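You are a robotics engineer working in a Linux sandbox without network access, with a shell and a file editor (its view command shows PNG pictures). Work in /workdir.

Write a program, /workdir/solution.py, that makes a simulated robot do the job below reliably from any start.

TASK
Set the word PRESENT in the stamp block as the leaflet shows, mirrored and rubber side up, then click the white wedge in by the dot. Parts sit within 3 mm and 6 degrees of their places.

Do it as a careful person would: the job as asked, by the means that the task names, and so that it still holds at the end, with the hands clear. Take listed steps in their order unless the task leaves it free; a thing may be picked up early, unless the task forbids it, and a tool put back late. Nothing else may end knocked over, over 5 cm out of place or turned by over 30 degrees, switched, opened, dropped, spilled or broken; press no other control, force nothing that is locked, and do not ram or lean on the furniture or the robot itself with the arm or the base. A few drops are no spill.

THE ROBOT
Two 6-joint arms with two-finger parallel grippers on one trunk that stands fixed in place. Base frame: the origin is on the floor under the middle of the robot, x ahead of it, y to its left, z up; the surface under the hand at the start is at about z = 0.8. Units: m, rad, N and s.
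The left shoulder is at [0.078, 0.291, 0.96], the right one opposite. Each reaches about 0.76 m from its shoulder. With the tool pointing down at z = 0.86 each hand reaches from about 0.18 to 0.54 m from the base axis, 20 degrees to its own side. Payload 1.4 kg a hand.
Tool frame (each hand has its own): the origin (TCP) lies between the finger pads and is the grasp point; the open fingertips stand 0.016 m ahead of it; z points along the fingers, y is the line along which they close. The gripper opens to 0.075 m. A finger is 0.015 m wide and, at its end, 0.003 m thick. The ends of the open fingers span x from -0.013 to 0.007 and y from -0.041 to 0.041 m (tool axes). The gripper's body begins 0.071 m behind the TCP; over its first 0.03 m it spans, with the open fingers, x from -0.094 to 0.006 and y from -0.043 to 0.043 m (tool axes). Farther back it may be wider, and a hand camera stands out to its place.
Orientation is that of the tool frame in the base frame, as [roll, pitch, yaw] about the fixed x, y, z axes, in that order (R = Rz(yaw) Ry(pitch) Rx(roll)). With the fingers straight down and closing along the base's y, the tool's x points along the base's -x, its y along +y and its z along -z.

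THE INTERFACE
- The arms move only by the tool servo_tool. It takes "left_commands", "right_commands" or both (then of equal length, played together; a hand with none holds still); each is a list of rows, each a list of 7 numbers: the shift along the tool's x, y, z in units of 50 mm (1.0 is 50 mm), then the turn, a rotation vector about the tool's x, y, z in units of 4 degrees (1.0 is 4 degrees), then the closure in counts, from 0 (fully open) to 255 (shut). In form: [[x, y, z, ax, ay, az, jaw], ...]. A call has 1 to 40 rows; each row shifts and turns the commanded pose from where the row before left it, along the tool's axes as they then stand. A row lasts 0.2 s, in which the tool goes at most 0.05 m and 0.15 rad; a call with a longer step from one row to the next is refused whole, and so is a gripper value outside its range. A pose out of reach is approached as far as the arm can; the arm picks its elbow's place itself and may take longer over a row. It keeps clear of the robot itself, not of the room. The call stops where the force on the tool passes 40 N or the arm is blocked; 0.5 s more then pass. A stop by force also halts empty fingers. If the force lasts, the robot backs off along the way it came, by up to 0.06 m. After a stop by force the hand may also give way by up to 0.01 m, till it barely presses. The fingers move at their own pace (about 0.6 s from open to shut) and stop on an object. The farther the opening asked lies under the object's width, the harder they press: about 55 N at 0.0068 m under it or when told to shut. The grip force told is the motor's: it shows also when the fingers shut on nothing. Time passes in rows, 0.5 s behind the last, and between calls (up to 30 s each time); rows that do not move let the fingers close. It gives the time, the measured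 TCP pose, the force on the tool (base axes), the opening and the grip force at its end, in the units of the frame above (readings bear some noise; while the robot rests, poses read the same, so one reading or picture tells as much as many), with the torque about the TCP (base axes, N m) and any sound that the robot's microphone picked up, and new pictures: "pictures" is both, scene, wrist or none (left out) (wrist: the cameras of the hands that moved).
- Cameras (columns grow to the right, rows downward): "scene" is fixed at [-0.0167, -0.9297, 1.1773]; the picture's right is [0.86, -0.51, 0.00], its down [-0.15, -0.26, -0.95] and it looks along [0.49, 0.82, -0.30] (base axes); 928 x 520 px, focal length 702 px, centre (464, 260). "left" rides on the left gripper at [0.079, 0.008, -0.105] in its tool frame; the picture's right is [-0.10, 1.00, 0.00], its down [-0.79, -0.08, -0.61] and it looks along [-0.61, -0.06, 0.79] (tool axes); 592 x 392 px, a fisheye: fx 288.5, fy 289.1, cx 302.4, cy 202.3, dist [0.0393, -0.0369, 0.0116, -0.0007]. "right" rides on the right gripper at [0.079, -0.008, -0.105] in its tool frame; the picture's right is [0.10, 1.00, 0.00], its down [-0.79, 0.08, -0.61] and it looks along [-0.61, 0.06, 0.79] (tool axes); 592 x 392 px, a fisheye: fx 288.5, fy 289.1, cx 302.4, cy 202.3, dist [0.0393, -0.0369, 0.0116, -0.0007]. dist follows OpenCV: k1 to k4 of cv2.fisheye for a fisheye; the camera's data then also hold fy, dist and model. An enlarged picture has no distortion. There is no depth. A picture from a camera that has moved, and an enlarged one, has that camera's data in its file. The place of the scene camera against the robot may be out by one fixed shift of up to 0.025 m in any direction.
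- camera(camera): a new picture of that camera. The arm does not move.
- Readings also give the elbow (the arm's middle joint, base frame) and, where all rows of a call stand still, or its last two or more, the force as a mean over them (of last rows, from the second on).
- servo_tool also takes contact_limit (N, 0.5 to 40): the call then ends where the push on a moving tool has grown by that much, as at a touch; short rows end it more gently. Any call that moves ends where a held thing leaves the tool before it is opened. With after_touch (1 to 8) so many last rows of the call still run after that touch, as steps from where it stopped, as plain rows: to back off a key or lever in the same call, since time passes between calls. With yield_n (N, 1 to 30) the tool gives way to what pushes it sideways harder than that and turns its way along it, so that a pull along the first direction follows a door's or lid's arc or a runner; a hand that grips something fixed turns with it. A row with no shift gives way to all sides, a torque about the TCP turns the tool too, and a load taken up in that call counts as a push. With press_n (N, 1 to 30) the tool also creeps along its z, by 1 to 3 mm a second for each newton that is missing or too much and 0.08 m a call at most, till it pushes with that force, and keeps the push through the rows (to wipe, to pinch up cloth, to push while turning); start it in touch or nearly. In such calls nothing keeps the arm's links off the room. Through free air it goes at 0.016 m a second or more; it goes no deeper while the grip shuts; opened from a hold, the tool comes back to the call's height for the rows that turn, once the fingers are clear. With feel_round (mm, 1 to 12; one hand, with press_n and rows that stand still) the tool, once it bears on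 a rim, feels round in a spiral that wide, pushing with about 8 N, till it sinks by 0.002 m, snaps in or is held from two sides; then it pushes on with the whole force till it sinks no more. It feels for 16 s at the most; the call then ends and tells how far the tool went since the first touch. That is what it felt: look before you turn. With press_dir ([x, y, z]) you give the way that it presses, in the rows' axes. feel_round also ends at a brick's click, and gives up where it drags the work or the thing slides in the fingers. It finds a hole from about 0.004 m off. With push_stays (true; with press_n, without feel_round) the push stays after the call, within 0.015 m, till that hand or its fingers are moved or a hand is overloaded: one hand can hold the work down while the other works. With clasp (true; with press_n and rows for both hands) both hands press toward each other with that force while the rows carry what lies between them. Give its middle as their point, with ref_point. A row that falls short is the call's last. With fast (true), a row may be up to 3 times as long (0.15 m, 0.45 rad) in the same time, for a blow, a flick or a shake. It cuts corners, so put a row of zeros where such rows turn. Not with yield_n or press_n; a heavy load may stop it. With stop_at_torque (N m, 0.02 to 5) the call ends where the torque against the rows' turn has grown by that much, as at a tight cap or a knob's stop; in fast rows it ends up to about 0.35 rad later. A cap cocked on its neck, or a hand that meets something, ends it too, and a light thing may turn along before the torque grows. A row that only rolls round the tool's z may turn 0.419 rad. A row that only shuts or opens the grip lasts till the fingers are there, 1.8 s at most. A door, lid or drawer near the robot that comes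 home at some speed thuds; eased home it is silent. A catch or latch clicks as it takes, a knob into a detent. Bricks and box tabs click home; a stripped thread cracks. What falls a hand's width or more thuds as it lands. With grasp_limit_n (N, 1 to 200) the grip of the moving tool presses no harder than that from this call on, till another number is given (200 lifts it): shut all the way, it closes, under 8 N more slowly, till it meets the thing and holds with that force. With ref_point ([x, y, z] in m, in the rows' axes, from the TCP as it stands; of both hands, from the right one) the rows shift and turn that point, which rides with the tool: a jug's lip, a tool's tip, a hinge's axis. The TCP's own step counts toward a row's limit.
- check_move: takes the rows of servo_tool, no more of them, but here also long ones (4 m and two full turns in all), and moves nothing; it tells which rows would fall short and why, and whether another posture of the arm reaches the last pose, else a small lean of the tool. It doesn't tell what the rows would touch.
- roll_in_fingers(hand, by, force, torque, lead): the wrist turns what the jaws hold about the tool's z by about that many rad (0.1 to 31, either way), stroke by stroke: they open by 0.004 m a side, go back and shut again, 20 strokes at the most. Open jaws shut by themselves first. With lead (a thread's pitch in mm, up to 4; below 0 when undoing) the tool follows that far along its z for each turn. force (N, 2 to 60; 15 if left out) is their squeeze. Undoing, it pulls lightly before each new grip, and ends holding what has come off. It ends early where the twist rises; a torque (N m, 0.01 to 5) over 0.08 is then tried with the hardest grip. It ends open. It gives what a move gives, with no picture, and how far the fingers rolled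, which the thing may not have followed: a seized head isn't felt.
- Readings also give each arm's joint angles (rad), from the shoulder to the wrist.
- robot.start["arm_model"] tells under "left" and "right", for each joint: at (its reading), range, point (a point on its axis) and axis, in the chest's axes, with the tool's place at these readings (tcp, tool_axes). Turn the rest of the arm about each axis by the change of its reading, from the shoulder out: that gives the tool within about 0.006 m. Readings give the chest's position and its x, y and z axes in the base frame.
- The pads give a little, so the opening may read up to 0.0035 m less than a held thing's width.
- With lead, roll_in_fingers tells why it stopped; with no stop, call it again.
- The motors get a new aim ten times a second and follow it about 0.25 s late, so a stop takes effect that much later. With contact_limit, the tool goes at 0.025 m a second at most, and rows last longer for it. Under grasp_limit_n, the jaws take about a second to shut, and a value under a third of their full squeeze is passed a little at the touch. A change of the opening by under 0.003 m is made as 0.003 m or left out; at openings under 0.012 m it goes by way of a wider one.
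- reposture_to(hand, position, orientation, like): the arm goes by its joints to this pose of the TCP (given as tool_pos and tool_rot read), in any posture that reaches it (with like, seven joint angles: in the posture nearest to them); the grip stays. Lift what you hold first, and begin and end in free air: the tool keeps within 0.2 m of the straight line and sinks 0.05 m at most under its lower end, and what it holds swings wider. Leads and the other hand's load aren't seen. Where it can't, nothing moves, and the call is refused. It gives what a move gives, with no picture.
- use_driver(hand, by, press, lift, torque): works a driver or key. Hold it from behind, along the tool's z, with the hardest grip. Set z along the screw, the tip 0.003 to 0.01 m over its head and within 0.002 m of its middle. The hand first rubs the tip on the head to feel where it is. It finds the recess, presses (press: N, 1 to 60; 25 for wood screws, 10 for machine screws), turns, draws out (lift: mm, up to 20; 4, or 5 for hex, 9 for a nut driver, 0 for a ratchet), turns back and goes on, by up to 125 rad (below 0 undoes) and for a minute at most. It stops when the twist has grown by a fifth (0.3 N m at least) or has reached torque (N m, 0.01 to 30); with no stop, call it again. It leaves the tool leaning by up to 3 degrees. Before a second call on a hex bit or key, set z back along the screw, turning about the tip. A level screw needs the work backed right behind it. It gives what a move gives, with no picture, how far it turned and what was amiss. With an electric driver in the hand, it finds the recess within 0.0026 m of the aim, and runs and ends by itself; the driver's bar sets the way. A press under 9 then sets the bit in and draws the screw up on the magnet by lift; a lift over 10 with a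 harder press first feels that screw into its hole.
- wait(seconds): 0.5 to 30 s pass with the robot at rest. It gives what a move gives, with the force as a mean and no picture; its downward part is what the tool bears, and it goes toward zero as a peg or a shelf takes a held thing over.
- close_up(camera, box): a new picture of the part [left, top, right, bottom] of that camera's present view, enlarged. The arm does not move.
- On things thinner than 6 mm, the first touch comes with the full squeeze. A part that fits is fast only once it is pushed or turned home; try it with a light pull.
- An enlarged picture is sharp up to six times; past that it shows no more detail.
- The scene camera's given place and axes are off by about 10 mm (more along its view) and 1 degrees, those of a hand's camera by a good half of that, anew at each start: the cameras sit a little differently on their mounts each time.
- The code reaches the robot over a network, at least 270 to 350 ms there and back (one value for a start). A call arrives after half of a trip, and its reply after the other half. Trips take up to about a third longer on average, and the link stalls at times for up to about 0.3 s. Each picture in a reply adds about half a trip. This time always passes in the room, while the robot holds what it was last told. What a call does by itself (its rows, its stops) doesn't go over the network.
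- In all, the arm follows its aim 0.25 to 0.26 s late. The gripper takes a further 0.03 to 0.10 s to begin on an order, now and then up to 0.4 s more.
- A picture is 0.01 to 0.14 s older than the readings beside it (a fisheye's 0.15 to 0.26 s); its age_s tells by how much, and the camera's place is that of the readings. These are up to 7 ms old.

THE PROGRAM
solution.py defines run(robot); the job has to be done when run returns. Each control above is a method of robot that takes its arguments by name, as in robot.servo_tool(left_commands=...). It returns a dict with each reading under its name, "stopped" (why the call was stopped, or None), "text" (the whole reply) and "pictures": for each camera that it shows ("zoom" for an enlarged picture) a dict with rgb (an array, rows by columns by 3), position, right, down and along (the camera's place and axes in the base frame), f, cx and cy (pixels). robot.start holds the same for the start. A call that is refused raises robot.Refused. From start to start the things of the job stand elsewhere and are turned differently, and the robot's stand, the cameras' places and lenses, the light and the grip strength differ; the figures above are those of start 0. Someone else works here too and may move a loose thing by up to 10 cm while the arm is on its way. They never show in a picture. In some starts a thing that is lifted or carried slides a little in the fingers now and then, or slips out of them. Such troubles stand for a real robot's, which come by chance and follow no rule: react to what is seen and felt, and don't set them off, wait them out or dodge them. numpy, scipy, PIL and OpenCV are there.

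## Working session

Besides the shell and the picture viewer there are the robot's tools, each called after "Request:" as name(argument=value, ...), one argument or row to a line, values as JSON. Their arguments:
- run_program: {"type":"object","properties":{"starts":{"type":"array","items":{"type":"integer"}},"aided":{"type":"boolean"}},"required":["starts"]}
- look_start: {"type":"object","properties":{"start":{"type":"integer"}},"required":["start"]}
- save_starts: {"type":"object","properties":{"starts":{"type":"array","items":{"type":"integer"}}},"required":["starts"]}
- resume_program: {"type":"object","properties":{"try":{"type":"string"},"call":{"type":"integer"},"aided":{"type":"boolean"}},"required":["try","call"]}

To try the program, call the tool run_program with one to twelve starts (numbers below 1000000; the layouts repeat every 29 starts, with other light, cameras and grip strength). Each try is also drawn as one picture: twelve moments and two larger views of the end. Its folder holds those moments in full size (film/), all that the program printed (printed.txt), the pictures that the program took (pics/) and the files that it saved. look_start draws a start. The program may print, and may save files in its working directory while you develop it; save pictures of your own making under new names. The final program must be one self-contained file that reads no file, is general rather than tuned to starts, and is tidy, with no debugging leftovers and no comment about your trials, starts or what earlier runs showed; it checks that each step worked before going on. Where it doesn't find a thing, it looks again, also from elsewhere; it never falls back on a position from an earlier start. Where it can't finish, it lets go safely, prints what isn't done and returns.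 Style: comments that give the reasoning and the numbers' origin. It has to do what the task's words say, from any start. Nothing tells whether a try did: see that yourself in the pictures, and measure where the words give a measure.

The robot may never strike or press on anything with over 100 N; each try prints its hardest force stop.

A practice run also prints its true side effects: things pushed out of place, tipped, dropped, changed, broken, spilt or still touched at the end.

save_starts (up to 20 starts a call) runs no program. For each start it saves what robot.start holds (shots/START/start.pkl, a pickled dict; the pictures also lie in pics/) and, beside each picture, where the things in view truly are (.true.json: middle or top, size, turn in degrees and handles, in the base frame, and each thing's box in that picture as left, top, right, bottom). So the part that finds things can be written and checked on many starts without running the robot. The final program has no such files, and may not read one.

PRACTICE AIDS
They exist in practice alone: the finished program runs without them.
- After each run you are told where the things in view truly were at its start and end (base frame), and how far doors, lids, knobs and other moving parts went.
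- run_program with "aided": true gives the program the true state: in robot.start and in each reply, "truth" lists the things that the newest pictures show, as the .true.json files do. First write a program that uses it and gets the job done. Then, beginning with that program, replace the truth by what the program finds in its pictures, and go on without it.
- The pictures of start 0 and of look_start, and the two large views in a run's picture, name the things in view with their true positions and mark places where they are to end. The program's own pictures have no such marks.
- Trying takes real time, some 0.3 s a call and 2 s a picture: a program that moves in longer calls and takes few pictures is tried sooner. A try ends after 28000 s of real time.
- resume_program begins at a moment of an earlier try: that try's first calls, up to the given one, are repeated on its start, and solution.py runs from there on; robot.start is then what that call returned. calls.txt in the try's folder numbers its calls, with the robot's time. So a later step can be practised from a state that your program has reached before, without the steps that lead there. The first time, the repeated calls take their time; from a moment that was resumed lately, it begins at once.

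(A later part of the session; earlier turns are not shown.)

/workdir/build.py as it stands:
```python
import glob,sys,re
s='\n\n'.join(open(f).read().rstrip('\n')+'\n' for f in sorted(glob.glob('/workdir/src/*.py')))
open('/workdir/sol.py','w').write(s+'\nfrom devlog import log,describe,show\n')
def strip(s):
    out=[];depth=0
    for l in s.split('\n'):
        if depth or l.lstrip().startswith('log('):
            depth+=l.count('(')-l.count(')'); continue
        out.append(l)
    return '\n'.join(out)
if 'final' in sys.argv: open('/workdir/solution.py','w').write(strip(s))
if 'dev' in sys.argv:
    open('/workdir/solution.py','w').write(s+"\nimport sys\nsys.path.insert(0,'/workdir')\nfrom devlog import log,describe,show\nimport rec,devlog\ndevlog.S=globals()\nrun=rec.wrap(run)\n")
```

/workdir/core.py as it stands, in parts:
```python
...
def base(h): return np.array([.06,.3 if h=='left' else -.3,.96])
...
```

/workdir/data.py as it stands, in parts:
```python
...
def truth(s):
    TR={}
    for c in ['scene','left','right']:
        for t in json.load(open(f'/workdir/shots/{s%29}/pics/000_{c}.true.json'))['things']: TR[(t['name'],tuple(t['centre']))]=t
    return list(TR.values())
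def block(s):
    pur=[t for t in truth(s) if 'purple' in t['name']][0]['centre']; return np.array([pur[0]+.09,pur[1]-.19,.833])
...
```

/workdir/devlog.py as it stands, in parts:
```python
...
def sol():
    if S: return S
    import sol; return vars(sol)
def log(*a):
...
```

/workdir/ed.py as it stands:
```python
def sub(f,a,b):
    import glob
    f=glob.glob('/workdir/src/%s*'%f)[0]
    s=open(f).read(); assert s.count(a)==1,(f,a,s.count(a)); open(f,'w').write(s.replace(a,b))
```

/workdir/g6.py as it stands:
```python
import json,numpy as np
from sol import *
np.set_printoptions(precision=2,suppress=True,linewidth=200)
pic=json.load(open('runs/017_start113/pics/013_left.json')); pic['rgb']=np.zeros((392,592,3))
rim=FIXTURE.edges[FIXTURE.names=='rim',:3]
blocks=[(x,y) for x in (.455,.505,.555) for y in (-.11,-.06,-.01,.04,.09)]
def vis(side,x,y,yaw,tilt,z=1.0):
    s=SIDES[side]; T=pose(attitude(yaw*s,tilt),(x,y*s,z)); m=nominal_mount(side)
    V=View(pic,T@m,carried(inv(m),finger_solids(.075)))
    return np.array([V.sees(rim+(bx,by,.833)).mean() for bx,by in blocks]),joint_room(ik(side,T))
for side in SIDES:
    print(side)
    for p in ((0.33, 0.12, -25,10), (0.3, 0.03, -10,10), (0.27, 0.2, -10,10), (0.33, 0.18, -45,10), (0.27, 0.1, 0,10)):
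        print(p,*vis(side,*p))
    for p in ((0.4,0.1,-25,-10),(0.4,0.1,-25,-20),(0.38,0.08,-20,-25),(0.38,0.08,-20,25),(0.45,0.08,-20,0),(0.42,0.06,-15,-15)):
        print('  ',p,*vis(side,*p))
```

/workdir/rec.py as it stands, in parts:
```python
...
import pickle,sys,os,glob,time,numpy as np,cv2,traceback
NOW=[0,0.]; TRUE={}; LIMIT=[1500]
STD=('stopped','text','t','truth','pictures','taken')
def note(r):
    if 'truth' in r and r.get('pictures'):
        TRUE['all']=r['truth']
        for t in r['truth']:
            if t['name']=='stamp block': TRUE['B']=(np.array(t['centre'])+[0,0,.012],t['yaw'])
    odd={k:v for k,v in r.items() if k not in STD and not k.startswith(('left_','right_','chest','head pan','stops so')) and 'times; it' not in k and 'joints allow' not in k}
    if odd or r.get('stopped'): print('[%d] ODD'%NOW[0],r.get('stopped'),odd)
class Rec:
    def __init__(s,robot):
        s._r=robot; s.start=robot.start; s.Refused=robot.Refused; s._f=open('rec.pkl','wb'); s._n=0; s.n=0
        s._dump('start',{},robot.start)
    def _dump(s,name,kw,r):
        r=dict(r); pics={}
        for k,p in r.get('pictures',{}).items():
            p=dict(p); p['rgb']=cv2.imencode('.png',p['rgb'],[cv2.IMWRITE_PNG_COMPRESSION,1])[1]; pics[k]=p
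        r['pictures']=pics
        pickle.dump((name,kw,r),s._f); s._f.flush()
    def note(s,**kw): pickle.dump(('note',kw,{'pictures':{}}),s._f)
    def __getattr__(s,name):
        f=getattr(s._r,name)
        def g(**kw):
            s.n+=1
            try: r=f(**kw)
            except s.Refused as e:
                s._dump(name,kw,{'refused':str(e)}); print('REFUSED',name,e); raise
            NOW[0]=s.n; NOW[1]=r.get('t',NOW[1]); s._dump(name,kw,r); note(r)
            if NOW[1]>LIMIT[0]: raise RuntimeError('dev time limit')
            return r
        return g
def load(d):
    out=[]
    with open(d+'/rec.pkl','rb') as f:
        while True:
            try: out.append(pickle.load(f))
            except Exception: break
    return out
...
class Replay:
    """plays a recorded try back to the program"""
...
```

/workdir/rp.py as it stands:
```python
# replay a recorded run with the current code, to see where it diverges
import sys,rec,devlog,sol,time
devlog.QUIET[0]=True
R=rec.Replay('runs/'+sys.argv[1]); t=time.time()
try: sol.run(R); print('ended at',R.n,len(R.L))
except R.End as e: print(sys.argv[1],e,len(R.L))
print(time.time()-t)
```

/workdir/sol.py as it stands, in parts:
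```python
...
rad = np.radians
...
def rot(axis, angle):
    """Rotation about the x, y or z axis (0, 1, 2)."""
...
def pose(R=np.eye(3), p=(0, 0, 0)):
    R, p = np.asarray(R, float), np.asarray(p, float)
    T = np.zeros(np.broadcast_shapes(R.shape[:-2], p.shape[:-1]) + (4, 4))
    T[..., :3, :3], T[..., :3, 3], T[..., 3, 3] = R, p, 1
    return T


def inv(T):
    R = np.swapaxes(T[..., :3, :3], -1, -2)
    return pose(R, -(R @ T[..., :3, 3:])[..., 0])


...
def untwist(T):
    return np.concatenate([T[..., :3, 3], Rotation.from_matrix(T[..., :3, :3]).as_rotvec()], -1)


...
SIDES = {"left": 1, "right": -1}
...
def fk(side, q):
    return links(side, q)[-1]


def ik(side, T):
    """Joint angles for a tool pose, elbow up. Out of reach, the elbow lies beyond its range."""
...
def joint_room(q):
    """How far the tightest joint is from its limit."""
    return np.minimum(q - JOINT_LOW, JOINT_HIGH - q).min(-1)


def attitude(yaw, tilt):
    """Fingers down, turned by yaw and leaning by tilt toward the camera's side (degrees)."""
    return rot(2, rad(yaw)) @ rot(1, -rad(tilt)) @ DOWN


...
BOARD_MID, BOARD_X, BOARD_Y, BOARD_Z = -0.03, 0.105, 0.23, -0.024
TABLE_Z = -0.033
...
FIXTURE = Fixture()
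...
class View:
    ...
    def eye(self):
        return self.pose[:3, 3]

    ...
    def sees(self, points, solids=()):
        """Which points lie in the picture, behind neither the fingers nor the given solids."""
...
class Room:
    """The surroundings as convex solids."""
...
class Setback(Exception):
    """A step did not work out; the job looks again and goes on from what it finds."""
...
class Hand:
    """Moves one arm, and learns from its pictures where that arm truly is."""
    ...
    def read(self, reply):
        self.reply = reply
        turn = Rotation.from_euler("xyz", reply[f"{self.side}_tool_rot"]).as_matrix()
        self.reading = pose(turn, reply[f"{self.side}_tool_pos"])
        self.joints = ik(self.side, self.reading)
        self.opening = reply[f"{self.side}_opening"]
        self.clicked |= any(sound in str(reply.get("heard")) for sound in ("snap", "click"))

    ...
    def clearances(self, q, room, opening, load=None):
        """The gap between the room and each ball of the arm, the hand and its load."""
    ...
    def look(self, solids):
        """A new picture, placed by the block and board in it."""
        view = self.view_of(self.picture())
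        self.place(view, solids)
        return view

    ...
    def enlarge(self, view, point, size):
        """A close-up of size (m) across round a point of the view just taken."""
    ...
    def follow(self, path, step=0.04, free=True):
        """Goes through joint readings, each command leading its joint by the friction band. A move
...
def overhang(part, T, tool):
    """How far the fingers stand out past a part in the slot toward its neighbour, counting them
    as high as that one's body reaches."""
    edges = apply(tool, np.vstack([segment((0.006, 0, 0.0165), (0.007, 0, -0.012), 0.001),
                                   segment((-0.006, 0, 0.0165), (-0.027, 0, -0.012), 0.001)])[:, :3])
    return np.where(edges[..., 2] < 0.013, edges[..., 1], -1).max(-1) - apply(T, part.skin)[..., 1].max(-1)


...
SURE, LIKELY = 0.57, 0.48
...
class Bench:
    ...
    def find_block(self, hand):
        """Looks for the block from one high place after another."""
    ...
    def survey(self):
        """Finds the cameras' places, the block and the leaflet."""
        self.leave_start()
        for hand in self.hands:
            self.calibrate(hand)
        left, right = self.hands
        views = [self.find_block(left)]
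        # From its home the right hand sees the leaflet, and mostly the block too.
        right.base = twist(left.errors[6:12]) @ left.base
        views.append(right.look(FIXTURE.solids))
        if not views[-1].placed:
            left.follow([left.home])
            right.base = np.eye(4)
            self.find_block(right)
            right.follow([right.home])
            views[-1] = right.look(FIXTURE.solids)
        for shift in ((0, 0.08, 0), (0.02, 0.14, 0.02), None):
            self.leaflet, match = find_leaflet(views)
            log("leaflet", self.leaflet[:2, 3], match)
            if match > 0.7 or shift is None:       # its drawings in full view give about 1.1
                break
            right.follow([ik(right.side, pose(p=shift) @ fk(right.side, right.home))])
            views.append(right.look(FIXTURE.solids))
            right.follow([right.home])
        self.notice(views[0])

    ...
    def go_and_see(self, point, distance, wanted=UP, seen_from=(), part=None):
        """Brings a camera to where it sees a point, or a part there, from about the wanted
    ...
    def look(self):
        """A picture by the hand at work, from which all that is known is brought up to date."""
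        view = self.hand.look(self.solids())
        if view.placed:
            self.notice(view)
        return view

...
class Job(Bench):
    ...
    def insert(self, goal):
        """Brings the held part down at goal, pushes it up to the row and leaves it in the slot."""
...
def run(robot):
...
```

```bash
cd /workdir && cat src/6_room.py | sed -n 1,73p; sed -n 175,305p src/7_hand.py; cat data.py | head -40
```

```text
# ---------------------------------------------------------------------------------------------
# What the arms must keep clear of
# ---------------------------------------------------------------------------------------------

TIP = grid((0.006, -0.0065), (0, 0.003), [0.016])  # a fingertip's corners; y from its inner face


def hand_balls(opening):
    """Balls (x, y, z, radius) in the tool frame that stand for the gripper and its camera. Away
    from the fingertips the radius includes room for a degree or two of error."""
    balls = []
    # Sections of a finger: z, rear x, thickness, radius.
    for z, back, thick, radius in ((0.016, -0.0065, 0.003, 0), (0.008, -0.012, 0.0045, 0), (0, -0.018, 0.006, 0),
                                   (-0.012, -0.027, 0.008, 0.001), (-0.026, -0.041, 0.013, 0.002),
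                                   (-0.04, -0.057, 0.019, 0.003), (-0.051, -0.09, 0.022, 0.003)):
        xs = np.linspace(back, 0.006, 2 + int((0.006 - back) / 0.016))
        for s in (1, -1):
            balls += [(x, s * (opening / 2 + thick), z, radius) for x in xs]
            balls += [(x, s * opening / 2, z, radius) for x in (xs[0], xs[-1])]
    balls += [(*p, 0.005) for p in grid(np.linspace(-0.092, 0.004, 5), (-0.045, -0.022, 0, 0.022, 0.045), [-0.068])]
    balls += [(*p, 0.008) for p in grid((-0.09, -0.044, 0.002), (-0.042, 0.042), [-0.09])]
    balls += [(x, y, z, 0.005) for x, z in ((0.099, -0.114), (0.082, -0.13), (0.086, -0.1)) for y in (-0.017, 0.017)]
    balls += [(x, 0, -0.116, 0.012) for x in (0.015, 0.04, 0.065)]
    balls += [(-0.044, 0, z, 0.038) for z in (-0.11, -0.14, -0.17)]
    return np.array(balls)


# Balls on the forearm and on the wrist's first link, by their place in the chain of links().
ARM_BALLS = {2: np.array([(x, 0, 0.06, 0.045) for x in (0.05, 0.1, 0.15, 0.2, 0.245)]),
             3: np.array([(0.035, 0, 0.04, 0.04), (0.074, 0, 0.06, 0.043), (0.074, 0, 0.0, 0.035)])}


def sheet_corners(leaflet):
    """The leaflet's sheet, taken as 14 mm thick so that it cannot slip between the hand's balls."""
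    corners = grid((-0.006, 0.008), (-LEAFLET_HALF - 0.003, LEAFLET_HALF + 0.003), (0, LEAFLET_LENGTH))
    return apply(leaflet @ pose(rot(1, rad(30)), (LEAFLET_FOOT, 0, 0)), corners)


class Room:
    """The surroundings as convex solids."""

    def __init__(self, parts, leaflet, base, parked):
        """parts: those that stand in the way; base: the robot's; parked: the other hand's tool pose."""
        things = [grid((BOARD_MID - BOARD_X, BOARD_MID + BOARD_X), (-BOARD_Y, BOARD_Y), (-0.1, BOARD_Z)),
                  grid((-BLOCK_X, BLOCK_X), (-BLOCK_Y, BLOCK_Y), (-0.1, 0)),
                  # The painter's things behind the board: pens and a lid close by, then a jar, then bottles.
                  grid((0.145, 0.5), (-0.6, 0.6), (-0.1, TABLE_Z + 0.02)),
                  grid((0.086, 0.5), (0.165, 0.26), (-0.1, TABLE_Z + 0.016)),
                  grid((0.135, 0.5), (0.08, 0.2), (-0.1, TABLE_Z + 0.09)),
                  grid((0.24, 0.5), (-0.6, 0.6), (-0.1, 0.25)),
                  apply(base, grid((0, 0.17), (-0.46, 0.46), (0.8, 0.9))),       # the beam that bears the arms
                  apply(parked, grid((-0.11, 0.11), (-0.07, 0.07), (-0.3, 0.03)))]
        things += [grid((-CLEAT_X, CLEAT_X), (s * SLOT_Y, s * CLEAT_Y), (-0.1, CLEAT_Z)) for s in (1, -1)]
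        # A stamp's rubber is narrower than its body, so its box ends at the plate.
        things += [apply(part.pose, grid((-1, 1), (-1, 1), (-1, 0.9)) * part.half) for part in parts]
        # The stand: its sheet, its foot plate, and the space between its two props.
        foot = grid((LEAFLET_FOOT, -LEAFLET_FOOT), (-LEAFLET_HALF, LEAFLET_HALF), (-0.1, 0.003))
        props = [(x, y, z) for x, z in ((LEAFLET_FOOT, 0), (0.03, 0.22), (-LEAFLET_FOOT, 0)) for y in (-0.135, 0.135)]
        things += [sheet_corners(leaflet), apply(leaflet, foot), apply(leaflet, props)]
        self.sheet = solid(sheet_corners(leaflet))
        self.things = [(corners.min(0) - 0.07, corners.max(0) + 0.07, solid(corners).astype(np.float32))
                       for corners in things]

    def gaps(self, points):
        """The distance of each point from the nearest solid, up to 7 cm."""
        flat = points.reshape(-1, 3).astype(np.float32)
        x, y, z = np.ascontiguousarray(flat.T)
        gaps = np.minimum(z - TABLE_Z, 0.07)
        for low, high, planes in self.things:
            near = np.flatnonzero((x > low[0]) & (x < high[0]) & (y > low[1]) & (y < high[1]) & (z < high[2]))
            beyond = planes[:, :3] @ flat[near].T + planes[:, 3:]
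            gaps[near] = np.minimum(gaps[near], norm(beyond.clip(0), axis=0) + beyond.max(0).clip(None, 0))
        return gaps.reshape(points.shape[:-1])
        except self.robot.Refused:
            pass

    def between(self, a, b, step):
        """Joint angles from a (left out) to b, at most step apart at the tool. The tool turns
        accordingly slowly, and never by the 0.15 rad that a row is allowed."""
        T = fk(self.side, np.linspace(a, b, 9))
        moves = untwist(inv(T[:-1]) @ T[1:])
        count = 8 * max(norm(moves[:, :3], axis=1).max() / step, norm(moves[:, 3:], axis=1).max() / min(0.13, 6 * step))
        return np.linspace(a, b, int(count) + 2)[1:]

    def follow(self, path, step=0.04, free=True):
        """Goes through joint readings, each command leading its joint by the friction band. A move
        in free air also shows where the middle of that band lies."""
        commands, start, expected = [self.command], self.joints, self.joints
        for q in path:
            self.heading = np.clip(self.heading + (q - start) / 0.0015, -1, 1)
            command = np.clip(q + self.sag + LAG * self.heading, JOINT_LOW + 0.015, JOINT_HIGH - 0.015)
            if len(commands) > 1 and step > 0.02:  # the arm trails by a row, and would cut the corner
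                commands.append(commands[-1])
            commands.extend(self.between(commands[-1], command, step))
            start, expected = q, np.clip(expected, command - self.sag - LAG, command - self.sag + LAG)
        # A gentle end and a row at rest, or the soft arm would still swing in the next picture.
        self.send([*commands[1:-1], *self.between(*commands[-2:], 0.008), commands[-1]])
        log("  follow", ((self.joints - expected) * 1e3).round(), (self.sag * 1e3).round(), free, self.in_step)
        if free and self.in_step:                  # each landing scatters, so it is believed only a little
            self.sag += 0.15 * (expected - self.joints).clip(-0.015, 0.015)

    def straight(self, T, step=0.012, free=True):
        """Moves the tool along a line to T, which has to lie close by."""
        start = self.tool
        move = untwist(inv(start) @ T)
        shares = np.linspace(0, 1, int(norm(move[:3]) / 0.012) + 2)[1:]
        path = self.solve(start @ twist(shares[:, None] * move))
        if joint_room(path).min() < -0.1 or norm(move[3:]) > rad(35):
            raise Setback("a pose is out of reach")
        self.follow(path, step, free)

    def settle(self, T, tolerance, free=True):
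        """Corrects until the fingertips are within tolerance (x, y, z) of their place at T.
        Each move lands up to 2 mm off by chance, so a third correction would be no better."""
        for _ in range(2):
            miss = (self.tool - T)[:3] @ [0, 0, 0.012, 1]
            log("  settle", (miss * 1e3).round(1))
            if (np.abs(miss) > tolerance).any():
                self.straight(T, free=free)

    def push(self, tip, forces):
        """With a point of the tool that already touches, pushes with one force after the other
        and eases off again. Each joint is aimed just as far ahead as its spring needs for that
        force: an aim straight below the tool would also push sideways, by up to a third."""
        slopes = (apply(self.tool_at(self.joints + 1e-5 * np.eye(6)), [tip])[:, 0] - apply(self.tool, [tip])) * 1e5
        commands = [self.command]
        for aim in [*(self.command + forces @ slopes.T / STIFFNESS), self.command]:
            commands += [*self.between(commands[-1], aim, 0.012), aim]
        self.send(commands[1:])

    def way_out(self, T, height, room, opening):
        """The shift that lifts the tool from T by height, within the plane between the fingers:
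        upright if there is room, else aslant, as under the leaning leaflet."""
        upward = UP - T[:3, 1] * T[2, 1]
        upward = upward / upward[2] if upward[2] > 0.5 else UP
        shifts = height * (upward + np.outer((0, 0.35, -0.35, 0.7, -0.7), unit(np.cross(T[:3, 1], UP))))
        q = self.solve(pose(p=shifts[:, None] * np.linspace(0, 1, 5)[:, None]) @ T)
        gaps = self.clearances(q.reshape(-1, 6), room, opening, self.load).reshape(len(shifts), 5, -1)
        lack = (np.minimum(gaps[:, :1], 0.01) - gaps).max((1, 2))      # of 1 cm, or of what there is at T
        return shifts[(lack + 0.001 * np.array([0, 1, 1, 2, 2]) + 0.1 * (-joint_room(q).min(1)).clip(0)).argmin()]

    def rise(self, height, room):
        """Lifts the hand, as far as the joints allow."""
        shift = self.way_out(self.tool, height, room, self.opening)
        path = self.solve(pose(p=np.linspace(0, 1, 5)[1:, None] * shift) @ self.tool)
        path = path[path[:, 2] > 0.3]
        if len(path):
            self.follow(np.clip(path, JOINT_LOW + 0.02, JOINT_HIGH - 0.02), 0.015)

    def set_jaw(self, opening):
        self.jaw = min(opening, FULL_OPENING)
        self.send([self.command] * 2)

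    def is_empty(self):
        """Whether the fingers have shut on nothing: no part is thinner than 14 mm."""
        return self.opening < 0.008

    def route(self, goal, room, opening, margin):
        """The shortest of some simple joint paths to the goal that keeps this far from the room, if any."""
        start, s = self.joints, SIDES[self.side]

        def shifted(q, shift):
            moved = self.solve(pose(p=shift) @ self.tool_at(q))
            return np.clip(moved if moved[2] > 0.3 else q, JOINT_LOW + 0.03, JOINT_HIGH - 0.03)

        def keeps_clear(a, b):
            key = a.tobytes() + b.tobytes()
            if key not in known:
                qs = np.vstack([a, self.between(a, b, 0.012)])
                tools, needed = self.tool_at(qs)[:, :3, 3], margin
                for place, there in ends:          # near the ends, no more room is asked than there is
                    needed = np.minimum(needed, there - 0.003 + margin * norm(tools - place, axis=1)[:, None] / 0.075)
                known[key] = (self.clearances(qs, room, opening, self.load) > needed).all()
            return known[key]

        known = {}
        ends = [(self.tool_at(q)[:3, 3], self.clearances(q, room, opening, self.load)) for q in (start, goal)]
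        # An end is left or reached from above, along the leaflet's slope, or from beside the leaflet.
        shifts = [0.03 * UP, 0.07 * UP, 0.12 * UP, (0.025, 0, 0.04),
                  (0, 0.04, 0.005), (0.01, 0.08, 0.03), (-0.05, 0.02, 0.02)]
        exits, entries = ([[]] + [[q] for q in (shifted(end, shift) for shift in shifts) if keeps_clear(end, q)]
                          for end in (start, goal))
        exits += [self.trail[:k + 1] for k in range(1, len(self.trail))]          # or the way it came
        # Between the ends it goes directly, by a place high over the board, by an arc or by its home.
        places = [(-0.1, 0.06 * s, 0.12), (-0.08, 0, 0.16), (-0.15, 0.02 * s, 0.2), (-0.04, -0.05 * s, 0.12)]
        high = self.solve(pose(attitude(-25 * s, np.array([15, 25, 25, 25])), places))
        middles = [[], *([q] for q in high if joint_room(q) > 0.03)]
        middles += [[shifted((start + goal) / 2, 0.06 * UP)], [self.home]]
        paths = [[start] + out + middle + into + [goal] for out, middle, into in product(exits, middles, entries)]
        for path in sorted(paths, key=lambda path: norm(np.diff(path, axis=0), axis=1).sum()):
            if all(map(keeps_clear, path, path[1:])):
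                return path[1:]
        return None

    def travel(self, goal, room):
        """Goes to the goal with 15 mm to spare all round or, failing that, slowly with 6."""
        if joint_room(goal) < -0.05:
            raise Setback("a pose is out of reach")
        if not self.in_step:
            self.get_in_step()
        for margin, step in ((0.015, 0.04), (0.006, 0.021)):
            path = self.route(goal, room, self.opening if self.load else self.jaw, margin)
            if path:
                self.trail = [self.joints, *path][::-1]
import rec,numpy as np,json
from core import *
STARTS=(0,1,2,3,7,11,17)
def truth(s):
    TR={}
    for c in ['scene','left','right']:
        for t in json.load(open(f'/workdir/shots/{s%29}/pics/000_{c}.true.json'))['things']: TR[(t['name'],tuple(t['centre']))]=t
    return list(TR.values())
def block(s):
    pur=[t for t in truth(s) if 'purple' in t['name']][0]['centre']; return np.array([pur[0]+.09,pur[1]-.19,.833])
def views(s,d=None):
    L=rec.load(d or f'/workdir/runs/007_start{s}'); last=L[0][2]; out=[]; part=None
    for i,(n,kw,r) in enumerate(L):
        if 'left_tool_pos' in r: last=r
        if n=='note': part=kw['part']
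        if n in('camera','close_up'):
            p=rec.decode(r)['pictures']; p=p.get('zoom') or p[kw['camera']]
            out.append(dict(i=i,h=kw['camera'],p=p,r=last,zoom=n=='close_up',part=part,box=kw.get('box'))); part=None
    return out
```

```bash
cd /workdir && python3 - <<'E'
from ed import sub
sub('7','''        for rough, ends, slid in fits[1:2] if unsure else fits:
''','''        if unsure:     # a dazzled view shows little but the block, so to start from, it needs most of that
            rim = FIXTURE.edges[FIXTURE.names == "rim", :3]
            fits = [] if view.dazzled and view.sees(rim).mean() < 0.8 else fits[1:2]
        for rough, ends, slid in fits:
''')
sub('7','''        log("  place", self.side, "share %.2f" % share, "rough" * rough + "long" * (not ends) + "SLID" * bool(slid), (untwist(inv(self.tool) @ shift @ self.tool) * 1e3).round(1))
''','''        log("  place", self.side, "dazzled" * int(view.dazzled), *(["share %.2f" % share, "rough" * rough + "long" * (not ends) + "SLID" * bool(slid), (untwist(inv(self.tool) @ shift @ self.tool) * 1e3).round(1)] if fits else ["no fit"]))
''')
sub('9','''        for x, y, yaw in ((0.33, 0.12, -25), (0.3, 0.03, -10), (0.27, 0.2, -10), (0.33, 0.18, -45), (0.27, 0.1, 0)):
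            hand.follow([ik(hand.side, pose(attitude(yaw * s, 10), (x, y * s, 1.0)))])
''','''        for x, y, yaw, tilt in ((0.33, 0.12, -25, 10), (0.36, 0.08, -20, 28), (0.3, 0.03, -10, 10),
                                (0.33, 0.18, -45, 10), (0.27, 0.2, -10, 10), (0.27, 0.1, 0, 10)):
            hand.follow([ik(hand.side, pose(attitude(yaw * s, tilt), (x, y * s, 1.0)))])
''')
sub('9','''        for point in ((-0.05, 0.1, BOARD_Z), (-0.05, -0.13, BOARD_Z)):
''','''        # A dazzled hand will do little of the looking, so it first learns its arm's errors at the block.
        for hand in (hand for hand in self.hands if hand.dazzled):
            eyes = []
            for distance in (0.26, 0.22, 0.18, 0.18):
                self.go_and_see(np.zeros(3), distance, seen_from=eyes, hands=[hand])
                eyes.append(hand.look(self.solids()).eye)
        for point in ((-0.05, 0.1, BOARD_Z), (-0.05, -0.13, BOARD_Z)):
''')
sub('9','''seen_from=(), part=None):
        """Brings a camera''','''seen_from=(), part=None, hands=None):
        """Brings a camera''')
sub('9','''        options = []
        for hand in self.hands:
''','''        options = []
        for hand in hands or self.hands:
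''')
sub('9','''                cost += 3 * (reach / distance - 1)
''','''                cost += 3 * (reach / distance - 1) + 6 * hand.dazzled
''')
sub('9','''        if score < LIKELY:
            raise Setback(f"the {part.name} is not as it was")
        part.pose, part.lost = T, False
''','''        if score >= LIKELY:
            part.pose, part.lost = T, False
        elif part.colour or not hand.dazzled:      # glare may wash out the white wedge
            raise Setback(f"the {part.name} is not as it was")
''')
sub('9','''        before = part.pose
        view, solids = self.look(), self.solids(part)
''','''        hand, before = self.hand, part.pose
        view, solids = self.look(), self.solids(part)
''')
sub('9','''        zoom = self.hand.enlarge(view, before[:3, 3], 0.06)
        score, T = locate_near''','''        zoom = hand.enlarge(view, before[:3, 3], 0.06)
        score, T = locate_near''')
sub('8','''def insertion_strain(hand, part, goal, tools, room):''','''def glare_cost(hand, part):
    """A dazzled camera makes out the stamps less well, and the white wedge hardly at all."""
    return hand.dazzled * (1.5 if part.colour else 5)


def insertion_strain(hand, part, goal, tools, room):''')
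sub('8','''            + 600 * overhang(part, goal, tools).clip(0))''','''            + 600 * overhang(part, goal, tools).clip(0) + glare_cost(hand, part))''')
sub('8','''            take.append(costs)
''','''            take.append(costs + glare_cost(hand, part))
''')
E
python3 build.py; cat > g7.py <<'E'
import json,numpy as np,data,devlog
from sol import *
exec(open('g6.py').read().split('for side in SIDES:')[0])
for side in SIDES: print(vis(side,.36,.08,-20,28))
PL=((0.33, 0.12, -25, 10), (0.36, 0.08, -20, 28), (0.3, 0.03, -10, 10),(0.33, 0.18, -45, 10), (0.27, 0.2, -10, 10), (0.27, 0.1, 0, 10))
for s in range(29):
    B=data.block(s); lf=[t for t in data.truth(s) if 'leaflet' in t['name']][0]
    c=np.array(lf['centre'])-B; a=rad(lf['yaw']+90)
    leaflet=pose(rot(2,a),(c[0],c[1],TABLE_Z)); out=[]
    for side in SIDES:
        H=Hand.__new__(Hand); H.side=side; H.errors=np.zeros(18); H.base=pose(p=-B)
        home=ik(side, pose(attitude(0, 8), (0.24, 0.33 * SIDES[side], 1.03))); o='left' if side=='right' else 'right'
        room=Room([],leaflet,H.base,H.base@pose(attitude(0, 8), (0.24, 0.33 * SIDES[o], 1.03))); k=SIDES[side]
        qs=[ik(side,pose(attitude(yaw*k,t),(x,y*k,1.0))) for x,y,yaw,t in PL]
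        g=lambda a,b:H.clearances(np.linspace(a,b,20),room,.075).min()
        out.append([round(g(a,b)*1e3) for a,b in zip([home]+qs,qs)]+['|']+[round(g(a,home)*1e3) for a in qs])
    print(s,B[:2],c[:2],out[1],min(x for x in out[0] if x!='|'))
E
python3 g7.py
```

```text
(array([1.  , 1.  , 1.  , 1.  , 1.  , 1.  , 1.  , 1.  , 1.  , 1.  , 0.85, 0.89, 1.  , 1.  , 1.  ]), np.float64(0.6292241759728864))
(array([1.  , 1.  , 1.  , 1.  , 1.  , 1.  , 1.  , 1.  , 1.  , 1.  , 1.  , 1.  , 1.  , 0.94, 0.87]), np.float64(0.6292241759728864))
0 [0.51 0.04] [-0.03 -0.5 ] [25, 25, 25, 25, 25, 25, '|', 25, 25, 25, 25, 25, 25] 25
1 [ 0.51 -0.06] [-0.02 -0.51] [25, 25, 25, 25, 25, 25, '|', 25, 25, 25, 25, 25, 25] 25Traceback (most recent call last):
  File "/workdir/g7.py", line 7, in <module>
    B=data.block(s); lf=[t for t in data.truth(s) if 'leaflet' in t['name']][0]
                        ~~~~~~~~~~~~~~~~~~~~~~~~~~~~~~~~~~~~~~~~~~~~~~~~~~~~^^^
IndexError: list index out of range
```

```bash
cd /workdir && python3 - <<'E'
s=open('g7.py').read()
s=s.replace("lf=[t for t in data.truth(s) if 'leaflet' in t['name']][0]","lf=[t for n in range(200,300) if n%29==s for c in ('left','right','scene') for t in json.load(open(f'shots/{n}/pics/000_{c}.true.json'))['things'] if 'leaflet' in t['name']][0]")
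s=s.replace("    print(s,B","    if min(x for x in out[0]+out[1] if x!='|')<25: print(s,B")
open('g7.py','w').write(s)
E
python3 g7.py
```

```text
(array([1.  , 1.  , 1.  , 1.  , 1.  , 1.  , 1.  , 1.  , 1.  , 1.  , 0.85, 0.89, 1.  , 1.  , 1.  ]), np.float64(0.6292241759728864))
(array([1.  , 1.  , 1.  , 1.  , 1.  , 1.  , 1.  , 1.  , 1.  , 1.  , 1.  , 1.  , 1.  , 0.94, 0.87]), np.float64(0.6292241759728864))
15 [0.45 0.09] [-0.06 -0.48] [1, 25, 25, 3, 1, 25, '|', 1, 6, 21, -2, 25, 25] 25
21 [ 0.45 -0.01] [-0.05 -0.49] [20, 25, 25, 25, 25, 25, '|', 20, 24, 25, 17, 25, 25] 25
```

```bash
cd /workdir && python3 - <<'E'
from ed import sub
sub('9','''            right.base = np.eye(4)
            self.find_block(right)
            right.follow([right.home])
''','''            right.base = np.eye(4)
            bypass = ik(right.side, pose(p=(0.02, 0.22, 0)) @ fk(right.side, right.home))    # round the leaflet
            right.follow([bypass])
            self.find_block(right)
            right.follow([bypass, right.home])
''')
sub('9','(0.33, 0.18, -45, 10), (0.27, 0.2','(0.3, 0.15, -45, 10), (0.27, 0.2')
s=open('g7.py').read()
s=s.replace("(0.33, 0.18, -45, 10)","(0.3, 0.15, -45, 10)").replace("        out.append(","        h0=home; home=ik(side,pose(p=(0.02,-.22*k,0))@fk(side,home)); print(round(g(h0,home)*1e3),joint_room(home),joint_room(np.array(qs))) if s==15 else 0\n        out.append(")
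open('g7.py','w').write(s)
s=open('rec.py').read()
s=s.replace("class Rec:\n","""GLARE={}
exec(open('/workdir/glare.txt').read())
def glare(r,cam=None):
    side,g=GLARE.get(int(os.getcwd().split('start')[-1]),(None,1))
    for k,p in r.get('pictures',{}).items():
        if side and side in (k,cam): p['rgb']=(p['rgb']*float(g)).clip(0,254).astype(np.uint8)
class Rec:
""")
s=s.replace("        s._dump('start',{},robot.start)","        glare(s.start); s._dump('start',{},s.start)")
s=s.replace("            NOW[0]=s.n; NOW[1]=r.get('t',NOW[1]); s._dump(name,kw,r); note(r)\n","            glare(r,kw.get('camera')); NOW[0]=s.n; NOW[1]=r.get('t',NOW[1]); s._dump(name,kw,r); note(r)\n")
s=s.replace("LIMIT=[1500]","LIMIT=[2000]")
open('rec.py','w').write(s)
open('glare.txt','w').write("GLARE={123:('left',2.2),124:('left',2.2),125:('right',2.2),126:('right',2.2),131:('right',2.2),127:('left',1.6)}\n")
E
python3 build.py dev; python3 g7.py; cp sol.py sol_018.py; python3 rp.py 017_start113; python3 - <<'E'
import sys; sys.path.insert(0,'/workdir')
import rec,sol,os
os.chdir('/tmp')
R=rec.Replay('/workdir/runs/017_start113')
try: sol.run(R)
except R.End as e: print(e)
E
```

```text
(array([1.  , 1.  , 1.  , 1.  , 1.  , 1.  , 1.  , 1.  , 1.  , 1.  , 0.85, 0.89, 1.  , 1.  , 1.  ]), np.float64(0.6292241759728864))
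(array([1.  , 1.  , 1.  , 1.  , 1.  , 1.  , 1.  , 1.  , 1.  , 1.  , 1.  , 1.  , 1.  , 0.94, 0.87]), np.float64(0.6292241759728864))
25 0.10836694089099619 [0.27 0.63 0.2  0.29 0.28 0.25]
25 0.10836694089099619 [0.27 0.63 0.2  0.29 0.28 0.25]
017_start113 diverged at 11: camera for servo_tool 19
0.4660615921020508
[2 4]   follow [-9. -8.  4. -5.  2. -8.] [0. 0. 0. 0. 0. 0.] True True
[4 9]   follow [-1. -5. -4.  5.  5. -4.] [0. 0. 0. 0. 0. 0.] True True
[5 10]   follow [-0. 10.  2.  0. -5. -1.] [ 1.  1. -1.  1. -0.  1.] True True
[7 12]   follow [-4. 15. -1. -0. -3. -3.] [ 0.  1.  1. -1. -1.  1.] True True
[9 16]   follow [-0.  3.  0.  3.  3. -4.] [ 1. -0. -1.  1.  0.  1.] True True
[10 16]   place left dazzled share 0.86 rough [-14.9   0.5   7.7 -23.6  33.4  22.5]
diverged at 11: camera for servo_tool
```

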